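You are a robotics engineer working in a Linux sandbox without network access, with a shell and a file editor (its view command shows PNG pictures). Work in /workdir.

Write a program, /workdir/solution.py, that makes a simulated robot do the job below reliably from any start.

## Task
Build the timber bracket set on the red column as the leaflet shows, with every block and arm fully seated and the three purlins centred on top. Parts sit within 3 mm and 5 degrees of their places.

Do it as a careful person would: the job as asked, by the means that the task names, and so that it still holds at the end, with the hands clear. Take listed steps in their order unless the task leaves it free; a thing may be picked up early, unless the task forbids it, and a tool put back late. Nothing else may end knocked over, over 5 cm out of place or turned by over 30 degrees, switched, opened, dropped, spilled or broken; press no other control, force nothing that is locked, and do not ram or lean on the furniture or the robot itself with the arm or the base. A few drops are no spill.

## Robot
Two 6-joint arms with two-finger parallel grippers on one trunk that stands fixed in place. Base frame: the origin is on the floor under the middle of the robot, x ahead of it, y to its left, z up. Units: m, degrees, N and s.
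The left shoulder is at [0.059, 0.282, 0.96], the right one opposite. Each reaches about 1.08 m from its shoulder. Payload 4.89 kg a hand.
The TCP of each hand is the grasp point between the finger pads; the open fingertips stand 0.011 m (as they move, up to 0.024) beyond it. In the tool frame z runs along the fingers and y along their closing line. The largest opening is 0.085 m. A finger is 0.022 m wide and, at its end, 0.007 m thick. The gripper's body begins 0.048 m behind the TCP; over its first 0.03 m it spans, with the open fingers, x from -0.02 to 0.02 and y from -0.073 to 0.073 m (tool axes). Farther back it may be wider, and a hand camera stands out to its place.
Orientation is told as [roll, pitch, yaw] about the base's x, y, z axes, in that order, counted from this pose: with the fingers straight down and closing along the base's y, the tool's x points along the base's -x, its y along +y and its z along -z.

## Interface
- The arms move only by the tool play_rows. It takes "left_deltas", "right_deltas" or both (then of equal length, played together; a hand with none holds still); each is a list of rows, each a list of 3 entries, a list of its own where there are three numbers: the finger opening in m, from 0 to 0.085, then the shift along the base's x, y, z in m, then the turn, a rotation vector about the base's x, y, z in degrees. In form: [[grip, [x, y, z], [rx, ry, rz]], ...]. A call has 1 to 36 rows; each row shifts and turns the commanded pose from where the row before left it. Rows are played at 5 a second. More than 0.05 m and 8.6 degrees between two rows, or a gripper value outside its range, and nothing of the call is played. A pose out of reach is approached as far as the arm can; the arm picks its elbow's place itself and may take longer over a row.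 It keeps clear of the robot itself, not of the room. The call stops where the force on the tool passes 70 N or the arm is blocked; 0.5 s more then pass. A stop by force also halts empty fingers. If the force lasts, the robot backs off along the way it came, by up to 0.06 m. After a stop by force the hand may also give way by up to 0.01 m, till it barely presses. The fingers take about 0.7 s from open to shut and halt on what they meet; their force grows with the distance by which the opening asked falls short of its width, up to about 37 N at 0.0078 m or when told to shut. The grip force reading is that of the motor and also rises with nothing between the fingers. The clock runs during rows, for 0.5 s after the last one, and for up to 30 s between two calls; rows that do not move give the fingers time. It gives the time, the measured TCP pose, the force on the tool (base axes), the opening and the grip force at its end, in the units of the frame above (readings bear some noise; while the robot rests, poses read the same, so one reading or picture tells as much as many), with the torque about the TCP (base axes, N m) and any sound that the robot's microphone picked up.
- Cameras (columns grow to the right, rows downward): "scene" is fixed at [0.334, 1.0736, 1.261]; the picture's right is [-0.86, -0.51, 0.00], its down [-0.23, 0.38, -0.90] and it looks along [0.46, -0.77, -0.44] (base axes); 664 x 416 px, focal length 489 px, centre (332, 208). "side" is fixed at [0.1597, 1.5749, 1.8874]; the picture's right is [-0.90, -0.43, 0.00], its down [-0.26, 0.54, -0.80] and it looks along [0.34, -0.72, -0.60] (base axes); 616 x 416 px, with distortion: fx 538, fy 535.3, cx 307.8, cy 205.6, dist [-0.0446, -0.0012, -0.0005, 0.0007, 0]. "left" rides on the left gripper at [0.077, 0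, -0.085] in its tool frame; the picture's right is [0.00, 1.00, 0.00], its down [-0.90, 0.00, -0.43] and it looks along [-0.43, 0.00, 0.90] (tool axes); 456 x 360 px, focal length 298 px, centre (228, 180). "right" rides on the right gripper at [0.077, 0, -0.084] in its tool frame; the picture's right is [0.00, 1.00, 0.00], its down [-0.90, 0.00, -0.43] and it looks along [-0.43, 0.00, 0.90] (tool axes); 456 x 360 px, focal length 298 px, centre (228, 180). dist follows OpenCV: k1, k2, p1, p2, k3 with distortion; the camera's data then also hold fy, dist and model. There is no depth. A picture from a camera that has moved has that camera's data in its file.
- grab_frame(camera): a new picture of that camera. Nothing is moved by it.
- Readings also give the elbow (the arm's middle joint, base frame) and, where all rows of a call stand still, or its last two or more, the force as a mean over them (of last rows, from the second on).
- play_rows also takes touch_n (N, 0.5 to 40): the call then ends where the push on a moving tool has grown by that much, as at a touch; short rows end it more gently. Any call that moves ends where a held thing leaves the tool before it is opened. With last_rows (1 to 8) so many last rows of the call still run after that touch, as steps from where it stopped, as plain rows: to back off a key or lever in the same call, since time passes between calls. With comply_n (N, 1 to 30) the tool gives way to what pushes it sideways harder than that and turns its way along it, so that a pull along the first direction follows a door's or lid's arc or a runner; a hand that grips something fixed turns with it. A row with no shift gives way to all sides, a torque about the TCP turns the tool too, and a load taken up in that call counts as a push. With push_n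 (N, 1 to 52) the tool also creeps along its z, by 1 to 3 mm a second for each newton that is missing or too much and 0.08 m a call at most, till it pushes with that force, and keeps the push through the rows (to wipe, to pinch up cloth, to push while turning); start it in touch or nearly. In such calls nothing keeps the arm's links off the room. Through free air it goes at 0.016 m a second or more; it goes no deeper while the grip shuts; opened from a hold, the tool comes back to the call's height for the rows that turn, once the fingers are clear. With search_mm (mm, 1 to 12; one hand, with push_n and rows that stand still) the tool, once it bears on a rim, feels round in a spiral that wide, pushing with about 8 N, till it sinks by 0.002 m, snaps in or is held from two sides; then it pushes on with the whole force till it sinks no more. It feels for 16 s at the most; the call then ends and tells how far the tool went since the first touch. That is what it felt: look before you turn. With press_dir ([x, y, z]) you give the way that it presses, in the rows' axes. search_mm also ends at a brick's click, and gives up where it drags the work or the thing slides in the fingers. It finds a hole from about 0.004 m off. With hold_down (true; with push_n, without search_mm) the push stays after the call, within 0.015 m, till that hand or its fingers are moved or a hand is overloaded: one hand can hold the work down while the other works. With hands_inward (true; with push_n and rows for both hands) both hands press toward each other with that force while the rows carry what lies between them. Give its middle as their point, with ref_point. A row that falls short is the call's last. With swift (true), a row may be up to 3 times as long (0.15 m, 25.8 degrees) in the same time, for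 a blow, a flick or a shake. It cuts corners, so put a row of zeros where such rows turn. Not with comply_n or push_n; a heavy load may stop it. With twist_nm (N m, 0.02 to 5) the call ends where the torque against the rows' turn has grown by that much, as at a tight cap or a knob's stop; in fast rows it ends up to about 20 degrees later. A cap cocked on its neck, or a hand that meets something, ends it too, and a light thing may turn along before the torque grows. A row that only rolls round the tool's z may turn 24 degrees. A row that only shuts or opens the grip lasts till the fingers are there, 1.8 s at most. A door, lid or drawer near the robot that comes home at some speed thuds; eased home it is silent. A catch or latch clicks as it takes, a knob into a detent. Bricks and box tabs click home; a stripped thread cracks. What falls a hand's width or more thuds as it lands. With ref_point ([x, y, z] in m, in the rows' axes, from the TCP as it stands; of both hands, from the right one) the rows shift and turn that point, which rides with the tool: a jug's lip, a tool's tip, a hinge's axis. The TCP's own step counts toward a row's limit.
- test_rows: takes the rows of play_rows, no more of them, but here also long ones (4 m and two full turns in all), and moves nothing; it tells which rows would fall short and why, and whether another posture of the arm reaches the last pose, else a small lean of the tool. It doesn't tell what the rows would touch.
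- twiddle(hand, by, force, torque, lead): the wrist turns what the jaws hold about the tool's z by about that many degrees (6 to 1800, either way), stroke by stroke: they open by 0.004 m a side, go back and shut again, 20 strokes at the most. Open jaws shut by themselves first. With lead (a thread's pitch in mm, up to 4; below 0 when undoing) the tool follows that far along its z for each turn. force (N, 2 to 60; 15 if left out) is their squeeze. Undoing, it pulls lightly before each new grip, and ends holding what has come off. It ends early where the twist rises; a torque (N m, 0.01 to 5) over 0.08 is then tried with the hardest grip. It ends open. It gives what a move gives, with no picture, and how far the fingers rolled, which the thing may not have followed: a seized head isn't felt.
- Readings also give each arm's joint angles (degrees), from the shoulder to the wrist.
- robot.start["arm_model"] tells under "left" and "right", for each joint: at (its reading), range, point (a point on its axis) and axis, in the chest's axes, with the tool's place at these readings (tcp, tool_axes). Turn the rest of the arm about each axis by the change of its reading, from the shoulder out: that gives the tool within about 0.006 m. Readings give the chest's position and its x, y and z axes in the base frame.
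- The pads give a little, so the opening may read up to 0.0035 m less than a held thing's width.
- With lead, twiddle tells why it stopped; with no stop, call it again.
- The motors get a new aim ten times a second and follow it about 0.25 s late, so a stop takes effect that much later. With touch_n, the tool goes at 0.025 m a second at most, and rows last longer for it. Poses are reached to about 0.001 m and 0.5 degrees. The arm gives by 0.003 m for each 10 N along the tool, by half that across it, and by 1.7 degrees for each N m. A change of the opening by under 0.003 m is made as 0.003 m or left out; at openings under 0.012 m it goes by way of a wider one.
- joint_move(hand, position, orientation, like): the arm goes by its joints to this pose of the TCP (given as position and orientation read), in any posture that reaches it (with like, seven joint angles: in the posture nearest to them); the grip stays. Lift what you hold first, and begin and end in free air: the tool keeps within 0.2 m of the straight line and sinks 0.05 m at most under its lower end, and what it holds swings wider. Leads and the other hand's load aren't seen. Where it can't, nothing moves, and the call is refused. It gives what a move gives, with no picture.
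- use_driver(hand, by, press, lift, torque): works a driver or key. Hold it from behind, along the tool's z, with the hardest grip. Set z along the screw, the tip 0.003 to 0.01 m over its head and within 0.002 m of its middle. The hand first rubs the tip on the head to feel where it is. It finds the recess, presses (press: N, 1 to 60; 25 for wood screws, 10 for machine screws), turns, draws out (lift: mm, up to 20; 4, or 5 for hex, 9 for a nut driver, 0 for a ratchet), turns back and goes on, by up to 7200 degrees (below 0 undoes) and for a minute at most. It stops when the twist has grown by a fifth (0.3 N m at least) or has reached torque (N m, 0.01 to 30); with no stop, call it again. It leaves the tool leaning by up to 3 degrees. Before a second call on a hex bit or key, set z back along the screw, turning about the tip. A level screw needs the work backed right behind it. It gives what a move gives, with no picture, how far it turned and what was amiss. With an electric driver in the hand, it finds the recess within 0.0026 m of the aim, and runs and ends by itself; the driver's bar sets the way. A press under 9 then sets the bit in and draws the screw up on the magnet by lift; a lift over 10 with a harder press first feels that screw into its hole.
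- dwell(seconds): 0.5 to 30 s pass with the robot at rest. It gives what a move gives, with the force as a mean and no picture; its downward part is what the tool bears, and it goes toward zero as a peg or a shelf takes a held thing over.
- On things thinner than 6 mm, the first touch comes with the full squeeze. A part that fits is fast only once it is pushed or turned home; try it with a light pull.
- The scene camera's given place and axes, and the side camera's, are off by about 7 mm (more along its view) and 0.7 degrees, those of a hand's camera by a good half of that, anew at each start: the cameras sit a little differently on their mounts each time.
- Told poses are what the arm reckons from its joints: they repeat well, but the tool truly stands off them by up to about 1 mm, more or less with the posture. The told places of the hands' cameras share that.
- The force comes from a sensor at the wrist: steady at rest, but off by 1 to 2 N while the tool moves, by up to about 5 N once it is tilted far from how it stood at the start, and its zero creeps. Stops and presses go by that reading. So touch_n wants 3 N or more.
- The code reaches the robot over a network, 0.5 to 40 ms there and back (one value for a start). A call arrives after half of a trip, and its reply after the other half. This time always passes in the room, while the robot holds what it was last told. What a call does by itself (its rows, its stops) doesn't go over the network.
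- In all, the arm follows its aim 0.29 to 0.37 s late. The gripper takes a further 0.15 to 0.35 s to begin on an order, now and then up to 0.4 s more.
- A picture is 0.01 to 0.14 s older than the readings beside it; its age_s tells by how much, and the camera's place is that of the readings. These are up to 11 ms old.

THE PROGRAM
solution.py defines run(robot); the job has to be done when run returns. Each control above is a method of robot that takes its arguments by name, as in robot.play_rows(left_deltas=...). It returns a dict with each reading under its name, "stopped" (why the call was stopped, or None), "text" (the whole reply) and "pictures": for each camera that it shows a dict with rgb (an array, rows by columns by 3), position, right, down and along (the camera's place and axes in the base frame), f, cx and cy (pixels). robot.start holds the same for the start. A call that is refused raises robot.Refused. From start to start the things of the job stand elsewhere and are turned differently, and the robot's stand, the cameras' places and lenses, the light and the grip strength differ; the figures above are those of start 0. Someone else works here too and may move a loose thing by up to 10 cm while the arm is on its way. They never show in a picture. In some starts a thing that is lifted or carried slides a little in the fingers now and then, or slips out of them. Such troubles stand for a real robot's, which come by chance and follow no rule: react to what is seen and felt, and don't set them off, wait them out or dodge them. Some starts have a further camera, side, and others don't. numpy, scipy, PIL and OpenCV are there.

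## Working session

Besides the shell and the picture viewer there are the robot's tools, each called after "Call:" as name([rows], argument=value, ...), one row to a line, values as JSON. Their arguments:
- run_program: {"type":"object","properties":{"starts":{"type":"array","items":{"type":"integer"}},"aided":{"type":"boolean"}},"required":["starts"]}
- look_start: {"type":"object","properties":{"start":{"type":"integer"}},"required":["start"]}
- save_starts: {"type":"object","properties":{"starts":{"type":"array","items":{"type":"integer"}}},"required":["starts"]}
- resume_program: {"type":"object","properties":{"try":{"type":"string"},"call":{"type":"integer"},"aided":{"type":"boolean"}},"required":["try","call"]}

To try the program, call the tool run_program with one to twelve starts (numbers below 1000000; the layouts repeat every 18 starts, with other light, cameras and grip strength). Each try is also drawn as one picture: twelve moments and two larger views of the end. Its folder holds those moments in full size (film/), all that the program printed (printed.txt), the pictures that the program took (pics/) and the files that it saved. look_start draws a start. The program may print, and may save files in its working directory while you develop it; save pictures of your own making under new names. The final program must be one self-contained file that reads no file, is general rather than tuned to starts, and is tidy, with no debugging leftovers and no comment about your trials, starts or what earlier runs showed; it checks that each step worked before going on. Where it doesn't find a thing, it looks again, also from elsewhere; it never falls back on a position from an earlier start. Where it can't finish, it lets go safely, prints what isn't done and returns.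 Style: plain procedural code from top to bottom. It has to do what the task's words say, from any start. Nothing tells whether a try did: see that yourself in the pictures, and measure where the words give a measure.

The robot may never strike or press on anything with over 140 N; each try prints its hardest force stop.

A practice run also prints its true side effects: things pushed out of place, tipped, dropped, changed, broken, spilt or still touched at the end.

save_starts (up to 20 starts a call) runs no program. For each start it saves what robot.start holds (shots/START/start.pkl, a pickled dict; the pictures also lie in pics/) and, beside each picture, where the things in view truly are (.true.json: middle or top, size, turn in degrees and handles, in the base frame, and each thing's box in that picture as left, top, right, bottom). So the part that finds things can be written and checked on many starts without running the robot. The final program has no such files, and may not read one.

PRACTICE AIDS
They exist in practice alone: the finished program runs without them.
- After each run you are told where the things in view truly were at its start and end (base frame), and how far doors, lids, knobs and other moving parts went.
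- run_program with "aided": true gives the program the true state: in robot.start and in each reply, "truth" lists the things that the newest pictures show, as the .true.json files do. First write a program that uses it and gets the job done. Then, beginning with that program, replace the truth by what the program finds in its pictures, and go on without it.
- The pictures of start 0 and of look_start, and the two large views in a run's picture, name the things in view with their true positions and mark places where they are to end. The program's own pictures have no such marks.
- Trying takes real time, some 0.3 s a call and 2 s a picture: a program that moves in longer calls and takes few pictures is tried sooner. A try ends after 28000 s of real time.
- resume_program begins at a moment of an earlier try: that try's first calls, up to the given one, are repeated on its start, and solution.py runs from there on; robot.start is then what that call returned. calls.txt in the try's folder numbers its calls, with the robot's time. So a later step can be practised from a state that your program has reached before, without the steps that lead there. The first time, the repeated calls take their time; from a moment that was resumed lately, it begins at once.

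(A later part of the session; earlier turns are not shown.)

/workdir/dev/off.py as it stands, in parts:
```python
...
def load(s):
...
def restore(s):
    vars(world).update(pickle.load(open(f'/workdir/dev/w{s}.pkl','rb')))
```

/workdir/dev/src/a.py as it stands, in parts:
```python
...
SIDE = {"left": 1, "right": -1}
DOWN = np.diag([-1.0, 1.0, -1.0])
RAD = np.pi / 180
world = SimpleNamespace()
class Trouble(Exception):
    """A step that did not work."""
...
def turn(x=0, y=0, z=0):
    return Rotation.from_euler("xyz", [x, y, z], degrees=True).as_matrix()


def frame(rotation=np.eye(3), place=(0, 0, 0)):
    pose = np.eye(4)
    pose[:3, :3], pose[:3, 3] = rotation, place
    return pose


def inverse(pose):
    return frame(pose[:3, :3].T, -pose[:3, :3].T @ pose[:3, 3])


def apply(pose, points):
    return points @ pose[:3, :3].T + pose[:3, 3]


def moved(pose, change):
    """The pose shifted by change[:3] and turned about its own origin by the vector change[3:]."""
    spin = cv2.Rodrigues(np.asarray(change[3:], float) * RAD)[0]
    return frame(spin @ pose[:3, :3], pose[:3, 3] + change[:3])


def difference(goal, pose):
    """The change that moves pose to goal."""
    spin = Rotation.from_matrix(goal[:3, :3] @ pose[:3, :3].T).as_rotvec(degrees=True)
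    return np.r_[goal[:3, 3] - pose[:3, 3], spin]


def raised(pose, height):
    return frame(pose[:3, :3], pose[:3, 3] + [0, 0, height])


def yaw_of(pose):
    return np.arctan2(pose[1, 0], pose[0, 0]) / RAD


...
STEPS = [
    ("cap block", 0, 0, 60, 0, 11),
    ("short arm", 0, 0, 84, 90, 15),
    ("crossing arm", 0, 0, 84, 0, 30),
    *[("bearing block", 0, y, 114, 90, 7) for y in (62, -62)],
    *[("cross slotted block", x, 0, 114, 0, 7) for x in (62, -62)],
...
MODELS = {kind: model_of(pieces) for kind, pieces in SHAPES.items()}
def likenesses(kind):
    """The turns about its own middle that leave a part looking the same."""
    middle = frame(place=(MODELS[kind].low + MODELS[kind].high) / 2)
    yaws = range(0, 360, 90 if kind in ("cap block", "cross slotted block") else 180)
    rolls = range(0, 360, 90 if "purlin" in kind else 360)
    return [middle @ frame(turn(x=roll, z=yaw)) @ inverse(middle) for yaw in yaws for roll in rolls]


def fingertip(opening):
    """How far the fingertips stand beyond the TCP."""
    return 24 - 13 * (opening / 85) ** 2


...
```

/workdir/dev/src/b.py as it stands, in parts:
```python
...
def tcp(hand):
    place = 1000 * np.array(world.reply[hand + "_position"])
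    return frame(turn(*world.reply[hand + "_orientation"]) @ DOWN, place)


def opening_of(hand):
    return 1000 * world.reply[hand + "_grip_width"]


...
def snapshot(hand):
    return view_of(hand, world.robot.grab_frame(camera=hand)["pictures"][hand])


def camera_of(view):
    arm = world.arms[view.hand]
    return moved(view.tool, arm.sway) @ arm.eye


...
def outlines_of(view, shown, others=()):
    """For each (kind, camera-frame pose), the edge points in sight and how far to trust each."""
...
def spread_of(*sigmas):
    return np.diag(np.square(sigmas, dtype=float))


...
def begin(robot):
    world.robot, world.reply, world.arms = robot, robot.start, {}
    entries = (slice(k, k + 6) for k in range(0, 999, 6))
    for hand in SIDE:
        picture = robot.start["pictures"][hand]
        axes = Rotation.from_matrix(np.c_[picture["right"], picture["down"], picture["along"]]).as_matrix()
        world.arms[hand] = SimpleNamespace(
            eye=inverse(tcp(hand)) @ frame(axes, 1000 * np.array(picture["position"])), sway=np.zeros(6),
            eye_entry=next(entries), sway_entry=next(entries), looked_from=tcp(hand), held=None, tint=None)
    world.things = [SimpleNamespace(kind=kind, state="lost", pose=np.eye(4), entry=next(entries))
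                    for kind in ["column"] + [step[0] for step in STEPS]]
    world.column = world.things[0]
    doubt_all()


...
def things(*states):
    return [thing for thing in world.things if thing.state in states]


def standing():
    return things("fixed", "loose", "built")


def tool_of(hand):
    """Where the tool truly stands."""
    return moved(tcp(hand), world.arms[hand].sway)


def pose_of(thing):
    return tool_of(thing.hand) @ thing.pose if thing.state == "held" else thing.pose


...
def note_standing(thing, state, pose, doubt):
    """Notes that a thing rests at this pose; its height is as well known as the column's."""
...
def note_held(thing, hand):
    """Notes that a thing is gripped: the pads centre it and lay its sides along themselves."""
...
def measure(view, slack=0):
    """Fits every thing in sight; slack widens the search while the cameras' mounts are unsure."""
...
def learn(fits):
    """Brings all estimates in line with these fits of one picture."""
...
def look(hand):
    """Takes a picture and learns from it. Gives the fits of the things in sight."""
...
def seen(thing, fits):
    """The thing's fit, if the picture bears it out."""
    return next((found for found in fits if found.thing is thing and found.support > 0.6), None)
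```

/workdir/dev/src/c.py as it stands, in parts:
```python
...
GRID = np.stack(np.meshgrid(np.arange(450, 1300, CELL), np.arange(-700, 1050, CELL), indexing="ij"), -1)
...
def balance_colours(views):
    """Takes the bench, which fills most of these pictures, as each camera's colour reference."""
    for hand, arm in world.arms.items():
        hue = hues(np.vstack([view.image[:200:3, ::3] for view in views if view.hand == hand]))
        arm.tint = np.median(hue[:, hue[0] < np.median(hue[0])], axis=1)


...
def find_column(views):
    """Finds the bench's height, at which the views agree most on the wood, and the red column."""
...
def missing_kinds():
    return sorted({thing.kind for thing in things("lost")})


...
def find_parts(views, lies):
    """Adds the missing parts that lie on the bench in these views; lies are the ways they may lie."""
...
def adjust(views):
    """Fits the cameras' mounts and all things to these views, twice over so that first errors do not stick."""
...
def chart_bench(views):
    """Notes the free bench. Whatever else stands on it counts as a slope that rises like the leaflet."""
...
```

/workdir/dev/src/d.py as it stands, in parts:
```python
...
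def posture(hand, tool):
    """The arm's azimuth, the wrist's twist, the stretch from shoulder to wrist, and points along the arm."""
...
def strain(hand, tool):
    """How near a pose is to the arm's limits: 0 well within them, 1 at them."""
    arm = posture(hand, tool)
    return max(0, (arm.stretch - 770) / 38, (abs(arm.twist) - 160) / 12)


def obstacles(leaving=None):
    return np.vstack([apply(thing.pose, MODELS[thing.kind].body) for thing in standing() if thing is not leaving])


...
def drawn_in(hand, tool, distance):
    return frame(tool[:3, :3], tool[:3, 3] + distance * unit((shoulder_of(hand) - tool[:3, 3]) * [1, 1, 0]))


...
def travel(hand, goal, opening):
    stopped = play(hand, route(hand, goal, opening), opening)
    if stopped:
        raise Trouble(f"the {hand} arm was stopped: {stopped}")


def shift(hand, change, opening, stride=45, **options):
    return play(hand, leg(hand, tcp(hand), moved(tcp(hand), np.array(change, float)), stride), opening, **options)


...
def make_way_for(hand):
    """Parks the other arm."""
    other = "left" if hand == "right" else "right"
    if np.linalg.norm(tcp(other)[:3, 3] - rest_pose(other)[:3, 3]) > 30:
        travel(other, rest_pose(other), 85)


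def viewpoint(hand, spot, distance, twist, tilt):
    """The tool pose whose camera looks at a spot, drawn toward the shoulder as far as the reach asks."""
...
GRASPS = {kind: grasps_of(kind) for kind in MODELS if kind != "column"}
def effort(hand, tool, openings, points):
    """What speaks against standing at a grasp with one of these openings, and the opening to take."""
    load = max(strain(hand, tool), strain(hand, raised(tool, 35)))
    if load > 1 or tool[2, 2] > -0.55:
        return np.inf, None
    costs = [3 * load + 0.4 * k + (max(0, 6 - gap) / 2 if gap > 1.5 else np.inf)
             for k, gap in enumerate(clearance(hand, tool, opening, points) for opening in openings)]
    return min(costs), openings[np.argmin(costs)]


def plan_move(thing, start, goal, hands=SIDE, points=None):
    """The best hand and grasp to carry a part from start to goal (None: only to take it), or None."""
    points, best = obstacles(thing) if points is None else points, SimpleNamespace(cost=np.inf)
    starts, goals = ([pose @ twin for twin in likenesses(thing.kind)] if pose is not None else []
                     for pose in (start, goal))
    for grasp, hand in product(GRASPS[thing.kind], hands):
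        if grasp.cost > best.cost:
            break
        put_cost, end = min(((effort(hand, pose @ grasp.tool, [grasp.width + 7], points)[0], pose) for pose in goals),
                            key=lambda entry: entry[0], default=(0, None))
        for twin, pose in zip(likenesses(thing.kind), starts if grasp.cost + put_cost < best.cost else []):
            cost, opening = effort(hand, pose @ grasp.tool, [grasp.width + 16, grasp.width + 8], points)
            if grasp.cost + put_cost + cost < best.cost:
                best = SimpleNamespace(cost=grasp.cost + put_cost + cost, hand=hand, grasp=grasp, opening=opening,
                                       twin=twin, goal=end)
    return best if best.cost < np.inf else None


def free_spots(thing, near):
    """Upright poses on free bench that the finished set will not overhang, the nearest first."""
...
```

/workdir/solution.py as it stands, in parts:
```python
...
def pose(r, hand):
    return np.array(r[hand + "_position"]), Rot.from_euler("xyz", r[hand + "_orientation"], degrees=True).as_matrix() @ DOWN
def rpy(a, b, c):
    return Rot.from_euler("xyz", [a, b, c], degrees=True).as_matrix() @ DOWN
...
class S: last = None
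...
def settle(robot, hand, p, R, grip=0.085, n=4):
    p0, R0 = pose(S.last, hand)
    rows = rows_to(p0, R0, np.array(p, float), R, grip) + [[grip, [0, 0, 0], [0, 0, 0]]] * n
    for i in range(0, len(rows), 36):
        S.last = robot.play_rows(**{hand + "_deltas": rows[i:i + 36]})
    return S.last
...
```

```bash
cd /workdir && sed -n '1,/^def run/p' runs/008_start0/solution.py | head -n -1 > solution.py && cat >> solution.py <<'E'
def run(robot):
    S.last = robot.start
    log = []
    rng = np.random.default_rng(3)
    cmd = np.zeros(6)
    def play(tag, rows, still=3, **kw):
        rows = [np.array(d, float) for d in rows] + [np.zeros(6)] * still
        cmd[:] += np.sum(rows, 0)
        S.last = robot.play_rows(left_deltas=[[0.085, (d[:3] / 1000).tolist(), d[3:].tolist()] for d in rows], **kw)
        log.append((tag, np.array(rows), {k: v for k, v in S.last.items() if k != "pictures"}))
    def delta(): return np.r_[rng.uniform(-.6, .6, 2), 0, 0, 0, rng.uniform(-.5, .5)] - cmd * [1, 1, 0, 1, 1, 1]
    settle(robot, "left", [0.80, 0.12, 0.92], rpy(0, 18, 90))
    play("zero", [np.zeros(6)])
    z, w, o = np.eye(6)[2], np.eye(6)[5], np.zeros(6)
    for i in range(14): play("L30", [30 * z + delta(), o, -30 * z])
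    for i in range(14): play("L30w", [30 * z + delta() + 8 * w, o, -30 * z - 8 * w])
    for i in range(14): play("L18w", [18 * z + delta() + 8 * w, o, -18 * z - 8 * w])
    for i in range(14): play("L45w", [45 * z + delta() + 8 * w, -45 * z - 8 * w])
    for i in range(14): play("L30top", [30 * z + delta() + 8 * w, -8 * w, o, o, -30 * z])
    for i in range(14): play("swift", [30 * z + delta() + 20 * w, o, -30 * z - 20 * w], swift=True)
    for tag, rows, kw in (("d2", [-2 * z] * 7, {}), ("d2t", [-2 * z] * 7, dict(touch_n=5)), ("d4t", [-14 / 3 * z] * 3, dict(touch_n=5)), ("d14", [-14 * z], {})):
        for i in range(7):
            play("pre", [30 * z + delta() + 8 * w, o, -30 * z - 8 * w - cmd * z])
            play(tag, rows, **kw)
    pickle.dump(log, open("log.pkl", "wb"))
E
cat > dev/src/e.py <<'E'


# ---------------------------------------------------------------- looking about

UPRIGHT = [np.eye(3)]


def sweep(hand, spots):
    """Pictures straight down on these spots of the bench, from well above everything."""
    make_way_for(hand)
    views = []
    for spot in spots:
        travel(hand, viewpoint(hand, np.array([*spot, world.bench]), 370, 160, 25), 85)
        views.append(snapshot(hand))
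    return views


def sweep_bench():
    views = []
    for hand, rows in (("left", (200, 390, 580, 770)), ("right", (20, -170, -360))):
        views += sweep(hand, [(700, y) for y in rows] + [(920, y) for y in rows[::-1]])
    return views


def explore():
    """Finds the column, calibrates both cameras on it, finds the parts and charts the bench."""
    overview, around = sweep_bench(), []
    balance_colours(overview)
    find_column(overview)
    adjust(overview)
    chart_bench(overview)
    world.rise = np.minimum(world.rise, 40)
    for hand in ("right", "left"):
        make_way_for(hand)
        for twist, tilt in ((90, 10), (0, -12), (-80, 10), (-150, 25)):
            travel(hand, viewpoint(hand, world.column.pose[:3, 3] + [0, 0, 30], 250, twist, tilt), 85)
            around.append(snapshot(hand))
    adjust(around + overview)
    find_parts(overview, UPRIGHT)
    adjust(around + overview)
    chart_bench(overview)


def search(views):
    """Gives up the loose parts that these views do not bear out, and looks in them for all that is lost."""
    support = {}
    for view in views:
        fits = measure(view)
        learn([found for found in fits if found.support > 0.7 and found.surprise < 25])
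        for found in fits:
            support.setdefault(id(found.thing), []).append(found.support)
    for thing in things("loose"):
        if np.median(support.get(id(thing), 1)) < 0.7:
            thing.state = "lost"
    find_parts(views, UPRIGHT)


def look_for_lost():
    """Looks round the places where parts were last known, and then over the whole bench."""
    for thing in things("lost"):
        if thing.state == "lost" and thing.pose[0, 3] > 0:
            x, y, _ = thing.pose[:3, 3]
            search(sweep("left" if y > 100 else "right",
                         [(x + dx, y + dy) for dx, dy in ((-90, -70), (-90, 70), (50, 70), (50, -70))]))
    if things("lost"):
        search(sweep_bench())


# ---------------------------------------------------------------- taking and leaving parts

def pick(thing, plan):
    hand, grip = plan.hand, plan.twin @ plan.grasp.tool
    make_way_for(hand)
    for height in (120, 42):
        over = raised(thing.pose @ grip, height)
        while posture(hand, over).stretch > 810:
            over = drawn_in(hand, over, 5)
        travel(hand, over, 85 if height > 100 else plan.opening)
        found = seen(thing, look(hand))
        if not found or found.support < 0.7:
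            thing.state = "lost"
            raise Trouble(f"a {thing.kind} is not where it was")
    shift(hand, difference(raised(thing.pose @ grip, 36), tool_of(hand)), plan.opening)
    if shift(hand, difference(thing.pose @ grip, tool_of(hand)), plan.opening, touch_n=6):
        shift(hand, [0, 0, 45, 0, 0, 0], plan.opening)
        thing.state = "lost"
        raise Trouble(f"the fingers met something beside a {thing.kind}")
    play(hand, [tcp(hand)], 0)
    if abs(opening_of(hand) - plan.grasp.width) > 4:
        play(hand, [tcp(hand)], plan.opening)
        shift(hand, [0, 0, 45, 0, 0, 0], plan.opening)
        thing.state = "lost"
        raise Trouble(f"the fingers missed a {thing.kind}")
    note_held(thing, hand)
    carry(thing, [0, 0, 42, 0, 0, 0])


def carry(thing, change, stride=45, **options):
    """Shifts the hand that holds a part; gives why it was stopped, or None."""
    stopped = shift(thing.hand, change, 0, stride, **options)
    check_held(thing)
    return stopped


def check_held(thing):
    if opening_of(thing.hand) < 12:
        note_standing(thing, "lost", pose_of(thing), ON_BENCH)
        raise Trouble(f"a {thing.kind} slipped out of the fingers")


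def bring(thing, pose):
    """Carries a held part to a pose, and sees how it now sits in the fingers."""
    try:
        travel(thing.hand, pose @ inverse(thing.pose), 0)
    finally:
        check_held(thing)
    if not seen(thing, look(thing.hand)):
        raise Trouble(f"the {thing.kind} has shifted in the fingers")


def let_go(thing, state, pose, doubt):
    hand, opening = thing.hand, opening_of(thing.hand) + 7
    play(hand, [tcp(hand)], opening)
    note_standing(thing, state, pose, doubt)
    shift(hand, [0, 0, 21, 0, 0, 0], opening, 4, still=0)
    shift(hand, [0, 0, 21, 0, 0, 0], opening)


def set_down(thing, pose):
    bring(thing, raised(pose, 42))
    carry(thing, difference(raised(pose, 8) @ inverse(thing.pose), tool_of(thing.hand)))
    carry(thing, [0, 0, pose[2, 3] - pose_of(thing)[2, 3], 0, 0, 0], 3, touch_n=4)
    let_go(thing, "loose", pose, ON_BENCH)


def move_aside(thing, seat):
    """Puts a part on free bench, from where a hand can take it to its seat."""
    near = 0.5 * thing.pose[:2, 3] + 0.5 * world.column.pose[:2, 3] - [120, 0]
    for spot in islice(free_spots(thing, near), 0, 200, 5):
        onward = plan_move(thing, spot, seat)
        plan = onward and onward.cost < 5 and plan_move(thing, thing.pose, spot)
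        if plan:
            pick(thing, plan)
            return set_down(thing, plan.goal)
    raise Trouble(f"a {thing.kind} is out of reach")


# ---------------------------------------------------------------- joining

def drawn_seat(step):
    """A step's place in the column's frame."""
    return frame(turn(z=step[4]), step[1:4])


def true_seat(step):
    """Where a step's part fits the parts under it as they truly stand, and the corners of those joints."""
    seat, column = drawn_seat(step), world.column.pose
    mine = apply(seat, MODELS[step[0]].corners)
    rows, wanted, corners, level, lifts = [], [], [], [np.zeros(3)], []
    for other in things("fixed", "built"):
        drawn = drawn_seat(other.step) if other.state == "built" else np.eye(4)
        offset = min((inverse(column) @ other.pose @ twin @ inverse(drawn) for twin in likenesses(other.kind)),
                     key=lambda pose: np.abs(pose - np.eye(4))[:3, :3].max())
        theirs = apply(drawn, MODELS[other.kind].corners)
        low, high = np.maximum(mine.min(0), theirs.min(0)), np.minimum(mine.max(0), theirs.max(0))
        if drawn[2, 3] == seat[2, 3]:
            level.append(apply(offset, drawn[:3, 3]) - drawn[:3, 3])
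        if (high - low > 1).all():
            joint = box(*np.c_[low, high].ravel())
            slides = other.kind == "bearing block"
            for point, (x, y, _) in product(joint, seat[:3, :3].T[slides:2]):
                arm = point - seat[:3, 3]
                rows.append([x, y, (arm[0] * y - arm[1] * x) * RAD])
                wanted.append((apply(offset, point) - point) @ [x, y, 0])
            corners.append(joint)
            lifts.append((apply(offset, joint) - joint)[:, 2].mean())
    weights, usual = np.diag([0.1, 0.1, 0.4]), np.r_[np.mean(level[1:] or level, axis=0)[:2], 0]
    x, y, yaw = np.linalg.lstsq(np.vstack([rows, weights]), np.r_[wanted, weights @ usual], rcond=None)[0]
    return column @ moved(seat, np.array([x, y, np.mean(lifts), 0, 0, yaw])), apply(inverse(seat), np.vstack(corners))


def line_up(thing, step, twin):
    """Brings a held part to rest just over its joint. The arm moves in coarse steps, so it lands anew till it is exact."""
    hand = thing.hand
    for attempt in range(25):
        seat, joint = true_seat(step)
        over = raised(seat, step[5] + 3)
        error = (apply(over, joint) - apply(pose_of(thing) @ inverse(twin), joint))
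        if attempt and np.abs(error[:, :2]).max() < 0.14 + 0.012 * attempt and np.ptp(error[:, 2]) < 0.8 \
                and abs(error[:, 2].mean()) < 1.5:
            return
        change = difference(over @ twin @ inverse(thing.pose), tool_of(hand))
        if attempt > 2 and np.abs(change).max() < 1:
            change *= 0.6
        goal = moved(tcp(hand), change)
        top = moved(goal, np.array([0, 0, 30, 0, 0, -6 * np.sign(posture(hand, goal).twist)]))
        play(hand, [top, top, goal], 0)
        check_held(thing)
        if not seen(thing, look(hand)):
            raise Trouble(f"the {thing.kind} has shifted in the fingers")
    raise Trouble(f"the {thing.kind} could not be lined up")


def insert(thing, step, goal):
    twin = min(likenesses(thing.kind), key=lambda twin: np.abs(true_seat(step)[0] @ twin - goal).max())
    for other in things("built"):
        world.doubt[other.entry, other.entry] += spread_of(0.1, 0.1, 0.03, 0.03, 0.03, 0.2)
    bring(thing, raised(true_seat(step)[0] @ twin, step[5] + 33))
    line_up(thing, step, twin)
    seat = true_seat(step)[0] @ twin
    for height in (step[5] - 2.5, 0.6):
        stopped = carry(thing, [0, 0, seat[2, 3] + height - pose_of(thing)[2, 3], 0, 0, 0], 2, touch_n=4)
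        look(thing.hand)
    thing.step = step
    landed = pose_of(thing)
    let_go(thing, "built", frame(turn(z=yaw_of(landed)), [*landed[:2, 3], seat[2, 3]]), spread_of(0.4, 0.4, 0.1, 0.1, 0.1, 0.6))
    look(thing.hand)


def build(step):
    """Takes a part of the step's kind to its seat, by way of another spot where no grasp serves for both."""
    if things("lost"):
        look_for_lost()
    seat = true_seat(step)[0]
    ready = [thing for thing in things("loose") if thing.kind == step[0]]
    if not ready:
        raise Trouble(f"no {step[0]} was found")
    thing = min(ready, key=lambda thing: np.linalg.norm(thing.pose[:2, 3] - seat[:2, 3]))
    coming = apply(seat, MODELS[step[0]].body)
    for other in things("loose"):
        if other is not thing and np.linalg.norm(other.pose[:2, 3] - seat[:2, 3]) < 280:
            plan = plan_move(other, other.pose, None, np.vstack([obstacles(other), coming]))
            if not plan or plan.cost > 7:
                move_aside(other, None)
    plan = plan_move(thing, thing.pose, seat)
    if not plan or plan.cost > 7:
        move_aside(thing, seat)
        plan = plan_move(thing, thing.pose, seat)
    pick(thing, plan)
    insert(thing, step, plan.goal)


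def run(robot):
    begin(robot)
    explore()
    for step in STEPS:
        for attempt in range(3):
            try:
                build(step)
                break
            except Trouble as trouble:
                print(trouble)
                if things("held"):
                    return
        else:
            return
    for hand in SIDE:
        make_way_for(hand)
E
```

```text
(no output)
```

Call:
run_program(starts=[0])

```text
start 0: the program crashed; ended at 44 s after 25 calls; force stops 0; side effects: none; picture: runs/012_start0/film.png
truly, at the start (base frame, m): large cap block middle [0.966, 0.535, 0.759], turned 172.0 degrees; short bracket arm middle [0.927, 0.287, 0.758], turned 158.0 degrees; crossing bracket arm middle [0.687, 0.088, 0.758], turned 131.0 degrees; cross slotted block middle [0.75, -0.254, 0.751], turned 112.0 degrees; cross slotted block middle [0.718, -0.053, 0.751], turned -73.0 degrees; bearing block middle [0.674, -0.119, 0.751], turned -169.0 degrees; bearing block middle [0.996, -0.245, 0.751], turned 137.0 degrees; long bracket arm middle [0.796, 0.419, 0.759], turned 5.0 degrees; short bracket arm middle [0.981, 0.015, 0.758], turned -16.0 degrees; short bracket arm middle [0.841, -0.195, 0.758], turned 115.0 degrees; beaked cross beam middle [0.801, 0.485, 0.755], turned 1.0 degrees; bearing block middle [0.678, -0.198, 0.751], turned 111.0 degrees; bearing block middle [0.803, -0.059, 0.751], turned 31.0 degrees; bearing block middle [0.817, 0.007, 0.751], turned -120.0 degrees; bearing block middle [0.933, 0.106, 0.751], turned 163.0 degrees; bearing block middle [0.888, -0.32, 0.751], turned -128.0 degrees
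truly, at the end (base frame, m): large cap block middle [0.966, 0.535, 0.759], turned 172.0 degrees; short bracket arm middle [0.927, 0.287, 0.758], turned 158.0 degrees; crossing bracket arm middle [0.687, 0.088, 0.758], turned 131.0 degrees; cross slotted block middle [0.75, -0.254, 0.751], turned 112.0 degrees; cross slotted block middle [0.718, -0.053, 0.751], turned -73.0 degrees; bearing block middle [0.674, -0.119, 0.751], turned -169.0 degrees; bearing block middle [0.996, -0.245, 0.751], turned 137.0 degrees; long bracket arm middle [0.796, 0.419, 0.759], turned 5.0 degrees; short bracket arm middle [0.981, 0.015, 0.758], turned -16.0 degrees; short bracket arm middle [0.841, -0.195, 0.758], turned 115.0 degrees; beaked cross beam middle [0.801, 0.485, 0.755], turned 1.0 degrees; bearing block middle [0.678, -0.198, 0.751], turned 111.0 degrees; bearing block middle [0.803, -0.059, 0.751], turned 31.0 degrees; bearing block middle [0.817, 0.007, 0.751], turned -120.0 degrees; bearing block middle [0.933, 0.106, 0.751], turned 163.0 degrees; bearing block middle [0.888, -0.32, 0.751], turned -128.0 degrees
Traceback (most recent call last):
  File "solution.py", line 45, in run
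    for i in range(14): play("L30w", [30 * z + delta() + 8 * w, o, -30 * z - 8 * w])
                        ~~~~^^^^^^^^^^^^^^^^^^^^^^^^^^^^^^^^^^^^^^^^^^^^^^^^^^^^^^^^
  File "solution.py", line 38, in play
    S.last = robot.play_rows(left_deltas=[[0.085, (d[:3] / 1000).tolist(), d[3:].tolist()] for d in rows], **kw)
             ~~~~~~~~~~~~~~~^^^^^^^^^^^^^^^^^^^^^^^^^^^^^^^^^^^^^^^^^^^^^^^^^^^^^^^^^^^^^^^^^^^^^^^^^^^^^^^^^^^^
Refused: row 1 steps farther than a row can; nothing moved
```

```bash
cd /workdir && sed -i 's/8 \* w/7 * w/g' solution.py
```

```text
(no output)
```

Call:
run_program(starts=[0])

```text
start 0: the program ran to its end; ended at 265 s after 142 calls; force stops 0; side effects: none; picture: runs/013_start0/film.png
truly, at the start (base frame, m): large cap block middle [0.966, 0.535, 0.759], turned 172.0 degrees; short bracket arm middle [0.927, 0.287, 0.758], turned 158.0 degrees; crossing bracket arm middle [0.687, 0.088, 0.758], turned 131.0 degrees; cross slotted block middle [0.75, -0.254, 0.751], turned 112.0 degrees; cross slotted block middle [0.718, -0.053, 0.751], turned -73.0 degrees; bearing block middle [0.674, -0.119, 0.751], turned -169.0 degrees; bearing block middle [0.996, -0.245, 0.751], turned 137.0 degrees; long bracket arm middle [0.796, 0.419, 0.759], turned 5.0 degrees; short bracket arm middle [0.981, 0.015, 0.758], turned -16.0 degrees; short bracket arm middle [0.841, -0.195, 0.758], turned 115.0 degrees; beaked cross beam middle [0.801, 0.485, 0.755], turned 1.0 degrees; bearing block middle [0.678, -0.198, 0.751], turned 111.0 degrees; bearing block middle [0.803, -0.059, 0.751], turned 31.0 degrees; bearing block middle [0.817, 0.007, 0.751], turned -120.0 degrees; bearing block middle [0.933, 0.106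, 0.751], turned 163.0 degrees; bearing block middle [0.888, -0.32, 0.751], turned -128.0 degrees
truly, at the end (base frame, m): large cap block middle [0.966, 0.535, 0.759], turned 172.0 degrees; short bracket arm middle [0.927, 0.287, 0.758], turned 158.0 degrees; crossing bracket arm middle [0.687, 0.088, 0.758], turned 131.0 degrees; cross slotted block middle [0.75, -0.254, 0.751], turned 112.0 degrees; cross slotted block middle [0.718, -0.053, 0.751], turned -73.0 degrees; bearing block middle [0.674, -0.119, 0.751], turned -169.0 degrees; bearing block middle [0.996, -0.245, 0.751], turned 137.0 degrees; long bracket arm middle [0.796, 0.419, 0.759], turned 5.0 degrees; short bracket arm middle [0.981, 0.015, 0.758], turned -16.0 degrees; short bracket arm middle [0.841, -0.195, 0.758], turned 115.0 degrees; beaked cross beam middle [0.801, 0.485, 0.755], turned 1.0 degrees; bearing block middle [0.678, -0.198, 0.751], turned 111.0 degrees; bearing block middle [0.803, -0.059, 0.751], turned 31.0 degrees; bearing block middle [0.817, 0.007, 0.751], turned -120.0 degrees; bearing block middle [0.933, 0.106, 0.751], turned 163.0 degrees; bearing block middle [0.888, -0.32, 0.751], turned -128.0 degrees
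```

```bash
cd /workdir/dev && python3 - <<'E'
import pickle,numpy as np,itertools,glob
np.set_printoptions(precision=2,suppress=True,linewidth=200)
log=pickle.load(open(sorted(glob.glob('/workdir/runs/*_start0/log.pkl'))[-1],'rb'))
P=np.array([np.r_[np.array(e[2]['left_position'])*1000,e[2]['left_orientation']] for e in log]); P-=P[0]
C=np.cumsum([e[1].sum(0) for e in log],0); E=P-C; T=np.array([e[0] for e in log])
for tag in dict.fromkeys(T):
    g=np.flatnonzero(T==tag)
    if tag[0]=='d': print(tag,'shift',(E[g]-E[g-1]).mean(0),(E[g]-E[g-1]).std(0),[log[i][2]['stopped'] for i in g if log[i][2]['stopped']]); print((E[g]-E[g-1])[:,:3].T)
    else: print(tag,E[g].mean(0),E[g].std(0))
E
```

```text
zero [0. 0. 0. 0. 0. 0.] [0. 0. 0. 0. 0. 0.]
L30 [-0.1   0.28  0.16  0.09  0.06  0.28] [0.25 0.19 0.25 0.06 0.05 0.15]
L30w [ 0.2   0.32  0.16 -0.03  0.07  0.16] [0.23 0.25 0.17 0.05 0.05 0.12]
L18w [ 0.06  0.3   0.24 -0.03  0.09  0.15] [0.28 0.28 0.26 0.07 0.11 0.09]
L45w [0.02 0.22 0.24 0.14 0.18 0.23] [0.28 0.26 0.19 0.13 0.15 0.14]
L30top [-0.04  0.51  0.2   0.01  0.19  0.17] [0.28 0.27 0.23 0.07 0.07 0.09]
swift [-0.01  0.32  0.18  0.14  0.11  0.21] [0.22 0.22 0.19 0.05 0.07 0.11]
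pre [-0.21  0.48 -0.    0.01  0.18  0.14] [0.28 0.26 0.36 0.11 0.07 0.13]
d2 shift [ 0.09  0.01  0.19 -0.01  0.    0.  ] [0.25 0.3  0.21 0.03 0.   0.05] []
[[-0.1  0.6  0.3 -0.1 -0.1 -0.1  0.1]
 [-0.4  0.6  0.   0.1  0.1  0.  -0.3]
 [-0.2  0.   0.3  0.1  0.3  0.4  0.4]]
d2t shift [ 0.03 -0.1   0.    0.    0.    0.  ] [0.22 0.27 0.49 0.   0.   0.  ] []
[[ 0.   0.4 -0.2 -0.2  0.   0.3 -0.1]
 [ 0.  -0.2 -0.1  0.   0.1 -0.7  0.2]
 [ 0.4  0.7 -0.8  0.1  0.1 -0.6  0.1]]
d4t shift [-0.14  0.03  0.07  0.    0.    0.01] [0.14 0.2  0.21 0.   0.   0.03] []
[[-0.2 -0.3 -0.3 -0.1  0.  -0.2  0.1]
 [ 0.2 -0.3 -0.1 -0.1  0.   0.2  0.3]
 [ 0.1  0.2  0.2  0.3 -0.4  0.1  0. ]]
d14 shift [-0.    0.06 -0.24  0.01  0.    0.  ] [0.41 0.17 0.22 0.03 0.   0.  ] []
[[-0.1 -0.1  0.   0.1  0.9 -0.4 -0.4]
 [ 0.  -0.2  0.2  0.2  0.3 -0.1  0. ]
 [-0.  -0.6 -0.5 -0.2 -0.3 -0.1  0. ]]
```

```bash
cd /workdir/dev && python3 - <<'E'
import pickle,numpy as np,glob
np.set_printoptions(precision=2,suppress=True,linewidth=200)
for r in ('006','008','011','013'):
    log=pickle.load(open(f'/workdir/runs/{r}_start0/log.pkl','rb'))
    P=np.array([np.array(e[2]['left_position'])*1000 for e in log]); P-=P[0]
    D=np.diff(P,axis=0); D=D[np.linalg.norm(D[:,:2],axis=1)>.45]
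    k=np.mgrid[-2.2:2.2:.02,0:2.2:.02].reshape(2,-1).T; k=k[np.linalg.norm(k,axis=1)>.75]
    for nm,A in(('pos',P),('inc',D)):
        c=np.exp(2j*np.pi*A[:,:2]@k.T).mean(0); s=np.abs(c) if nm=='pos' else c.real
        out=[];s=s.copy()
        for _ in range(3):
            i=s.argmax(); out.append((k[i],round(float(s[i]),2))); s[np.linalg.norm(k-k[i],axis=1)<.4]=-1
        print(r,nm,len(A),out)
    n=np.linalg.norm(np.diff(P,axis=0),axis=1); print(np.histogram(n,np.arange(0,2.5,.1))[0])
E
```

```text
006 pos 167 [(array([0.88, 0.52]), 0.6), (array([-0.58,  0.84]), 0.59), (array([-1.  ,  0.32]), 0.56)]
006 inc 40 [(array([0.3 , 1.28]), 0.37), (array([0.7 , 0.54]), 0.35), (array([1.4, 0.1]), 0.33)]
[65 32  0  0  0  0  0  0  0  4  3  6  0  2  2  2  0  0  0  0  0  0  0  0]
008 pos 57 [(array([-0.38,  0.78]), 0.36), (array([-1.74,  1.04]), 0.33), (array([-1.78,  0.34]), 0.29)]
008 inc 32 [(array([-1.16,  1.76]), 0.41), (array([-0.42,  0.76]), 0.37), (array([1.24, 1.1 ]), 0.33)]
[2 6 4 8 3 2 3 4 2 3 4 4 3 3 2 1 0 1 0 1 0 0 0 0]
011 pos 161 [(array([0.58, 0.48]), 0.39), (array([0.02, 0.88]), 0.34), (array([0.76, 0.04]), 0.27)]
011 inc 63 [(array([-0.52,  0.8 ]), 0.41), (array([0.34, 1.36]), 0.36), (array([0.78, 0.96]), 0.3)]
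[ 9 23 26 23  7 10  4  4  4  6  4  2  3  3  2  0  1  0  1  0  1  3  3  8]
013 pos 141 [(array([-1.74,  1.5 ]), 0.22), (array([-2.02,  1.2 ]), 0.2), (array([-2.04,  2.06]), 0.2)]
013 inc 72 [(array([0.18, 1.66]), 0.24), (array([1.38, 2.06]), 0.23), (array([-1.28,  0.2 ]), 0.22)]
[ 0  5  4 10  9 10  5  7  8  5  5  5  4  2  1  4  0  0  1  0  0  0  0  0]
```

```bash
cd /workdir/dev && python3 - <<'E'
s=open('src/e.py').read()
old=s[s.index('    adjust(overview)\n    chart_bench'):s.index('def search(views):')]
new='''    adjust(overview)
    find_parts(overview, UPRIGHT)
    chart_bench(overview)
    for hand in ("right", "left"):
        make_way_for(hand)
        for twist, tilt in ((90, 10), (0, -12), (-80, 10), (-150, 25)):
            travel(hand, viewpoint(hand, world.column.pose[:3, 3] + [0, 0, 30], 250, twist, tilt), 85)
            around.append(snapshot(hand))
    adjust(around + overview)
    search(overview)
    chart_bench(overview)


'''
s=s.replace(old,new)
s=s.replace('''    hand, grip = plan.hand, plan.twin @ plan.grasp.tool
''','''    hand, grip, thing.pose = plan.hand, plan.grasp.tool, thing.pose @ plan.twin
''')
s=s.replace("hand, opening = thing.hand, opening_of(thing.hand) + 7","hand, opening = thing.hand, 2 * MODELS[thing.kind].high[1] + 7")
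open('src/e.py','w').write(s)
s=open('src/d.py').read()
s=s.replace("def plan_move(thing, start, goal, hands=SIDE, points=None):","def plan_move(thing, start, goal, points=None):").replace("product(GRASPS[thing.kind], hands)","product(GRASPS[thing.kind], SIDE)")
s=s.replace('''    return np.vstack([apply(thing.pose, MODELS[thing.kind].body) for thing in standing() if thing is not leaving])''',
'''    return np.vstack([np.zeros(3)] + [apply(t.pose, MODELS[t.kind].body) for t in standing() if t is not leaving])''')
s=s.replace('''    load = max(strain(hand, tool), strain(hand, raised(tool, 35)))
    if load > 1 or tool[2, 2] > -0.55:
''','''    if tool[2, 2] > -0.55 or (load := max(strain(hand, tool), strain(hand, raised(tool, 42)))) > 1:
''')
open('src/d.py','w').write(s)
s=open('src/b.py').read()
s=s.replace('''    world.column = world.things[0]
''','''    world.column, world.bench, world.rise = world.things[0], 740, np.zeros(GRID.shape[:2])
''')
open('src/b.py','w').write(s)
E
cat > src/z.py <<'E'


# ---- DEV LOGGING
import sys, pickle, time, os
np.set_printoptions(precision=2, suppress=True, linewidth=220)
_log = open("dev.txt", "w"); _n = [0]; _calls = [0]; os.makedirs("ov", exist_ok=True)
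def say(*a): print("[%d %.0f]" % (_calls[0], world.reply.get("clock", 0)), *a, file=_log, flush=True)
def draw(view, scale=2):
    im = cv2.resize(np.clip(view.image, 0, 255).astype(np.uint8), None, fx=scale, fy=scale, interpolation=cv2.INTER_CUBIC)
    cam = camera_of(view)
    shown = [(t.kind, inverse(cam) @ pose_of(t)) for t in world.things if t.state != "lost" and (t.state != "held" or t.hand == view.hand)]
    for o in outlines_of(view, shown):
        for p in o.spots[::2]:
            x, y = np.round((p + .5) * scale - .5).astype(int); im[y, x] = (0, 255, 255)
    return im
_snapshot, _look, _play, _pick, _insert, _build, _run, _explore, _measure = snapshot, look, play, pick, insert, build, run, explore, measure
def snapshot(hand):
    _calls[0] += 1; _n[0] += 1; world.view = _snapshot(hand); return world.view
def dump(name):
    pickle.dump({k: v for k, v in vars(world).items() if k not in ("robot", "view")} | {"reply": {k: v for k, v in world.reply.items() if k != "pictures"}}, open(name, "wb"))
def look(hand, *a, **k):
    fits = _look(hand, *a, **k)
    f = sys._getframe(1)
    say("look", _n[0], f.f_code.co_name, "sway", world.arms[hand].sway)
    for x in fits:
        if x.thing.state != "loose" or x.support < .7 or x.surprise > 25:
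            say("     %-9s %-5s sup %.2f size %3.0f surp %5.1f" % (x.thing.kind[:9], x.thing.state, x.support, x.size, x.surprise), x.change)
    t = world.arms[hand].held
    if t is not None and getattr(world, "cur", None):
        say("   held", difference(t.pose, frame(t.pose[:3, :3] * 0 + np.eye(3)))[:3], "off seat", min((difference(pose_of(t) @ w, true_seat(world.cur)[0]) for w in likenesses(t.kind)), key=lambda d: np.abs(d[3:]).sum()))
    cv2.imwrite("ov/%03d.jpg" % _n[0], draw(world.view)[..., ::-1], [1, 88])
    return fits
def play(hand, poses, opening, still=3, **options):
    _calls[0] += (len(poses) + still + 35) // 36
    r = _play(hand, poses, opening, still, **options)
    say("play", hand, sys._getframe(1).f_code.co_name, len(poses), tcp(hand)[:3, 3], "err", np.abs(difference(poses[-1], tcp(hand))).max().round(1), "F", np.array(world.reply[hand + "_wrist_force"]), "w %.1f" % opening_of(hand), r or "")
    return r
def desc(p):
    g = p.grasp.tool; tip = g[:3, 3] + fingertip(p.grasp.width) * g[:3, 2]
    return '%s t%d o%d h%d c%.1f open %d' % (p.hand, round(np.arctan2(-g[0, 2], -g[2, 2]) / RAD), round(tip[0]), tip[2], p.cost, p.opening)
def pick(thing, plan):
    say("PICK", thing.kind, thing.pose[:3, 3], desc(plan)); return _pick(thing, plan)
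def build(step):
    world.cur = step; say("STEP", STEPS.index(step), step); dump("w%02d.pkl" % STEPS.index(step))
    try: return _build(step)
    except Trouble as t: say("TROUBLE", t); raise
def explore():
    _explore(); say("explored", world.column.pose[:3, 3], missing_kinds(), [np.sqrt(np.diag(world.doubt))[a.eye_entry] for a in world.arms.values()])
def run(robot):
    try: _run(robot)
    finally:
        dump("wend.pkl")
        for t in things("built"): say("END", t.kind, min((difference(t.pose @ w, world.column.pose @ drawn_seat(t.step)) for w in likenesses(t.kind)), key=lambda d: np.abs(d[3:]).sum()))
        print("built", len(things("built")), "pictures", _n[0])
E
cat > mk.sh <<'E'
#!/bin/bash
cd /workdir/dev/src; cat a.py b.py c.py d.py e.py > /workdir/solution.py
[ "$1" = final ] || cat z.py >> /workdir/solution.py
[ -n "$2" ] && echo "$2" >> /workdir/solution.py
python3 -m py_compile /workdir/solution.py; rm -rf /workdir/__pycache__
E
chmod +x mk.sh; cat > fake.py <<'E'
# dry run of planning and routes without pictures
from off import *
exec(compile(open('/workdir/dev/src/e.py').read(),'e.py','exec'))
class Fake:
    Refused=RuntimeError
    def play_rows(self,**k):
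        hand='left' if 'left_deltas' in k else 'right'; T=tcp(hand)
        for g,d,r in k[hand+'_deltas']:
            assert np.linalg.norm(d)<=.05 and np.linalg.norm(r)<=8.6,(d,r)
            T=moved(T,np.r_[np.array(d)*1000,r]); p=posture(hand,T)
            if p.stretch>815 or abs(p.twist)>174: print('   LIMIT',hand,round(p.stretch),round(p.twist),sys._getframe(2).f_code.co_name)
            self.rows+=1
        self.rows+=3
        r=dict(world.reply); r[hand+'_position']=T[:3,3]/1000; r[hand+'_orientation']=Rotation.from_matrix(T[:3,:3]@DOWN).as_euler('xyz',degrees=True)
        r[hand+'_grip_width']=g if g else self.w/1000; r['stopped']=None
        return r
def look(hand): return [SimpleNamespace(thing=t,support=1,surprise=0,change=np.zeros(6)) for t in world.things]
_pick=pick
def desc(p):
    g=p.grasp.tool; tip=g[:3,3]+fingertip(p.grasp.width)*g[:3,2]
    return '%s%d,%d,%d c%.1f%s'%(p.hand[0].upper(),round(np.arctan2(-g[0,2],-g[2,2])/RAD),round(tip[0]),tip[2],p.cost,'n' if p.opening<p.grasp.width+10 else '')
def pick(thing,plan):
    world.robot.w=plan.grasp.width; out.append(('ASIDE ' if sys._getframe(1).f_code.co_name!='build' else '')+desc(plan)); _pick(thing,plan)
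if __name__=='__main__':
  for s in eval(sys.argv[1]):
    restore(s); world.robot=Fake(); world.robot.rows=0; world.reply=pickle.load(open(f'/workdir/shots/{s}/start.pkl','rb')); t0=time.time(); out=[]
    try:
        for hand in ("right", "left"):
            make_way_for(hand)
            for twist, tilt in ((90, 10), (0, -12), (-80, 10), (-150, 25)):
                travel(hand, viewpoint(hand, world.column.pose[:3, 3] + [0, 0, 30], 250, twist, tilt), 85)
        for step in STEPS: build(step)
    except Trouble as e: out.append('TROUBLE %s %s'%(e,step))
    print(s,world.column.pose[:2,3].round(),'%.0fs cpu %.0fs sim'%(time.time()-t0,world.robot.rows/5),' | '.join(out),flush=True)
E
export OMP_NUM_THREADS=1 OPENBLAS_NUM_THREADS=1; timeout 550 python3 fake.py "range(0,16,2)" > o1.txt 2>&1 & cd /workdir/dev; timeout 550 python3 fake.py "range(1,16,2)" > o2.txt 2>&1; wait; cat o1.txt o2.txt | uniq -c | cut -c5-
```

```text
  1 0 [820. 160.] 19s cpu 739s sim ASIDE L-12,0,10 c2.6 | L18,-4,11 c0.1 | L18,44,15 c3.0 | R18,44,15 c3.0 | L18,-4,11 c0.1 | L18,-4,11 c0.1 | L18,4,7 c1.7 | R18,4,7 c1.7 | ASIDE R30,24,17 c6.1 | L18,14,15 c1.7 | R18,14,15 c1.7 | L18,0,7 c0.7 | L12,-33,14 c3.4 | L18,-4,11 c0.1 | L18,-4,11 c0.1 | L24,-4,8 c0.8 | R30,4,9 c2.5 | ASIDE R18,-4,11 c0.1 | L18,-4,11 c0.1 | R18,0,7 c0.5 | L18,0,7 c0.7 | L18,0,7 c0.4 | L18,0,7 c0.4
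  1 2 [770.  60.] 14s cpu 412s sim L18,-4,11 c0.1 | L6,24,19 c3.7 | R18,44,15 c3.0 | L12,-4,10 c1.5 | L18,-4,11 c0.1 | R18,4,7 c3.8 | R18,4,7 c1.7 | L30,24,17 c3.0 | R18,14,15 c1.7 | L18,0,7 c0.7 | L18,-33,15 c3.3 | R30,-4,9 c3.3 | TROUBLE there is no free way ('bearing block', 62, 62, 158, 90, 7)
  1 4 [820. 109.] 11s cpu 203s sim L18,-4,11 c1.5 | R18,44,15 c3.0 | R18,33,21 c3.3 | L18,-4,11 c0.1 | L18,-4,11 c0.1 | ASIDE L30,14,17 c6.1 | TROUBLE there is no free way ('cross slotted block', 62, 0, 114, 0, 7)
  1 6 [770.  60.] 88s cpu 269s sim L18,-4,11 c0.1 | L18,44,15 c3.0 | R18,44,15 c3.0 | R30,0,9 c1.3 | L18,-4,11 c0.1 | L18,4,7 c1.7 | L18,4,7 c1.7 | L18,14,15 c1.7 | TROUBLE a short arm is out of reach ('short arm', -62, 0, 128, 90, 9)
  1 8 [770.  10.] 62s cpu 574s sim L18,-4,11 c0.1 | L18,44,15 c3.0 | L18,33,21 c3.3 | L24,-4,8 c0.6 | R18,-4,11 c0.1 | R18,4,7 c1.7 | R18,4,7 c1.7 | L18,14,15 c1.7 | R18,14,15 c1.7 | L18,0,7 c0.7 | L18,-33,15 c2.9 | L18,-4,11 c0.1 | R18,-4,11 c0.1 | R18,-4,11 c0.1 | R18,-4,11 c0.1 | R24,-4,8 c0.5 | R18,-4,11 c0.1 | L18,0,7 c0.4 | TROUBLE a short purlin is out of reach ('short purlin', -62, 0, 172, 90, 9)
  1 10 [770.  61.] 13s cpu 375s sim L18,-4,11 c0.1 | L18,44,15 c3.0 | R30,33,17 c5.2 | L18,-4,11 c0.1 | R18,4,7 c0.4 | R18,4,7 c1.7 | R18,4,7 c1.7 | L30,24,17 c3.9 | L18,14,15 c1.7 | L18,0,7 c0.7 | L18,-33,15 c3.3 | L6,0,5 c4.7 | TROUBLE there is no free way ('bearing block', 62, 62, 158, 90, 7)
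  1 12 [770.  60.] 30s cpu 564s sim L18,-4,11 c0.1 | R18,44,15 c3.0 | R18,44,15 c3.0 | L18,4,7 c0.4 | R18,-4,11 c0.1 | R18,4,7 c1.7 | R18,4,7 c1.7 | R24,14,16 c2.7 | L18,14,15 c1.7 | L18,0,7 c0.7 | L18,-33,15 c3.3 | R30,-4,9 c2.9 | R18,-4,11 c0.1 | R24,-4,8 c0.7 | R18,-4,11 c0.1 | R30,-4,9 c1.1 | R18,-4,11 c0.1 | L18,14,7 c5.1 | TROUBLE there is no free way ('short purlin', 62, 0, 172, 90, 9)
  1 14 [820.  10.] 104s cpu 273s sim L18,-4,11 c0.1 | L18,44,15 c3.0 | L0,24,18 c4.9 | L18,-4,11 c0.1 | R18,0,11 c0.4 | R18,4,7 c1.7 | R18,4,7 c1.7 | R30,33,13 c3.9 | TROUBLE a short arm is out of reach ('short arm', -62, 0, 128, 90, 9)
  1 1 [820.  10.] 7s cpu 214s sim L18,-4,11 c0.1 | R18,44,15 c3.0 | L18,44,15 c3.0 | R24,-4,8 c0.5 | R24,-4,8 c3.4 | R30,4,9 c5.5 | TROUBLE there is no free way ('cross slotted block', 62, 0, 114, 0, 7)
  1 3 [770. 160.] 14s cpu 438s sim L18,-4,11 c0.1 | L18,44,15 c3.0 | R18,44,15 c3.0 | L18,-4,11 c0.1 | L18,-4,11 c0.1 | L18,4,7 c1.8 | L18,4,7 c1.7 | L18,14,15 c1.7 | L18,-33,21 c4.5 | L18,0,7 c1.5n | L18,-33,15 c2.9 | L18,4,7 c2.6 | R18,-4,11 c0.1 | R30,-4,9 c2.1 | TROUBLE there is no free way ('bearing block', 62, -62, 158, 90, 7)
  1 5 [820. 110.] 17s cpu 258s sim L18,-4,11 c0.1 | L18,44,15 c3.0 | L18,44,15 c4.4 | L18,4,7 c0.4 | R18,-4,11 c0.1 | R30,4,9 c5.2 | R18,4,7 c1.7 | L30,24,17 c5.3 | TROUBLE there is no free way ('short arm', 62, 0, 128, 90, 9)
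  1 7 [770. 110.] 33s cpu 438s sim L18,-4,11 c0.1 | R18,44,15 c3.0 | L6,33,19 c3.8 | L18,-4,11 c0.1 | L18,-4,11 c0.1 | L18,4,7 c1.7 | R18,4,7 c1.7 | L12,24,14 c2.1 | L18,24,15 c1.9 | L18,0,7 c0.7 | L18,-33,15 c2.9 | L30,4,9 c4.5 | L18,-4,11 c0.1 | TROUBLE a bearing block is out of reach ('bearing block', 62, -62, 158, 90, 7)
  1 9 [770.  60.] 10s cpu 631s sim L18,-4,11 c0.1 | R18,44,15 c3.0 | R18,44,15 c3.0 | R24,4,12 c1.3 | R18,-4,11 c0.1 | R18,4,7 c1.7 | R18,4,7 c1.7 | L18,14,15 c1.7 | L18,14,15 c1.7 | L18,0,7 c0.7 | L18,24,11 c3.3 | L18,-4,11 c0.1 | L18,-4,11 c0.1 | R18,4,7 c2.1 | R18,-4,11 c0.1 | R30,-4,9 c1.1 | R24,-4,8 c0.5 | L18,0,7 c0.4 | L18,0,7 c0.4 | L18,0,7 c0.4
  1 11 [770.   9.] 11s cpu 383s sim L18,-4,11 c0.1 | L18,44,15 c3.0 | L18,44,15 c3.0 | R18,0,11 c0.3 | R18,-4,11 c0.2 | R18,4,7 c1.7 | R18,4,7 c1.7 | R18,14,15 c1.7 | R30,24,17 c2.8 | L18,0,7 c0.7 | L18,-33,15 c2.9 | L18,4,7 c2.2 | TROUBLE there is no free way ('bearing block', 62, 62, 158, 90, 7)
  2    LIMIT right 819 -99 line_up
  1 13 [820. 109.] 44s cpu 599s sim ASIDE L36,4,14 c7.1 | L18,-4,11 c0.1 | R18,44,15 c3.0 | R18,44,15 c3.0 | L12,-4,10 c0.6 | L24,4,8 c2.5 | L18,4,7 c1.7 | ASIDE R-30,-4,9 c10.9 | L18,4,7 c1.7 | L18,14,15 c1.7 | L18,14,15 c1.7 | ASIDE L6,60,9 c5.5 | L18,0,7 c0.7 | L12,-33,14 c3.6 | ASIDE R18,-4,11 c0.1 | L18,-4,11 c0.1 | L18,-4,11 c0.1 | R30,-4,9 c4.0 | R24,-4,8 c0.7 | TROUBLE a bearing block is out of reach ('bearing block', 0, 120, 158, 90, 7)
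  1 15 [770. -40.] 11s cpu 41s sim TROUBLE a bearing block is out of reach ('cap block', 0, 0, 60, 0, 11)
```

```bash
cd /workdir/dev && ./mk.sh dev "STEPS_ALL = STEPS[:]
_b2 = begin
def begin(robot):
    _b2(robot); del STEPS[11:]"
```

```text
(no output)
```

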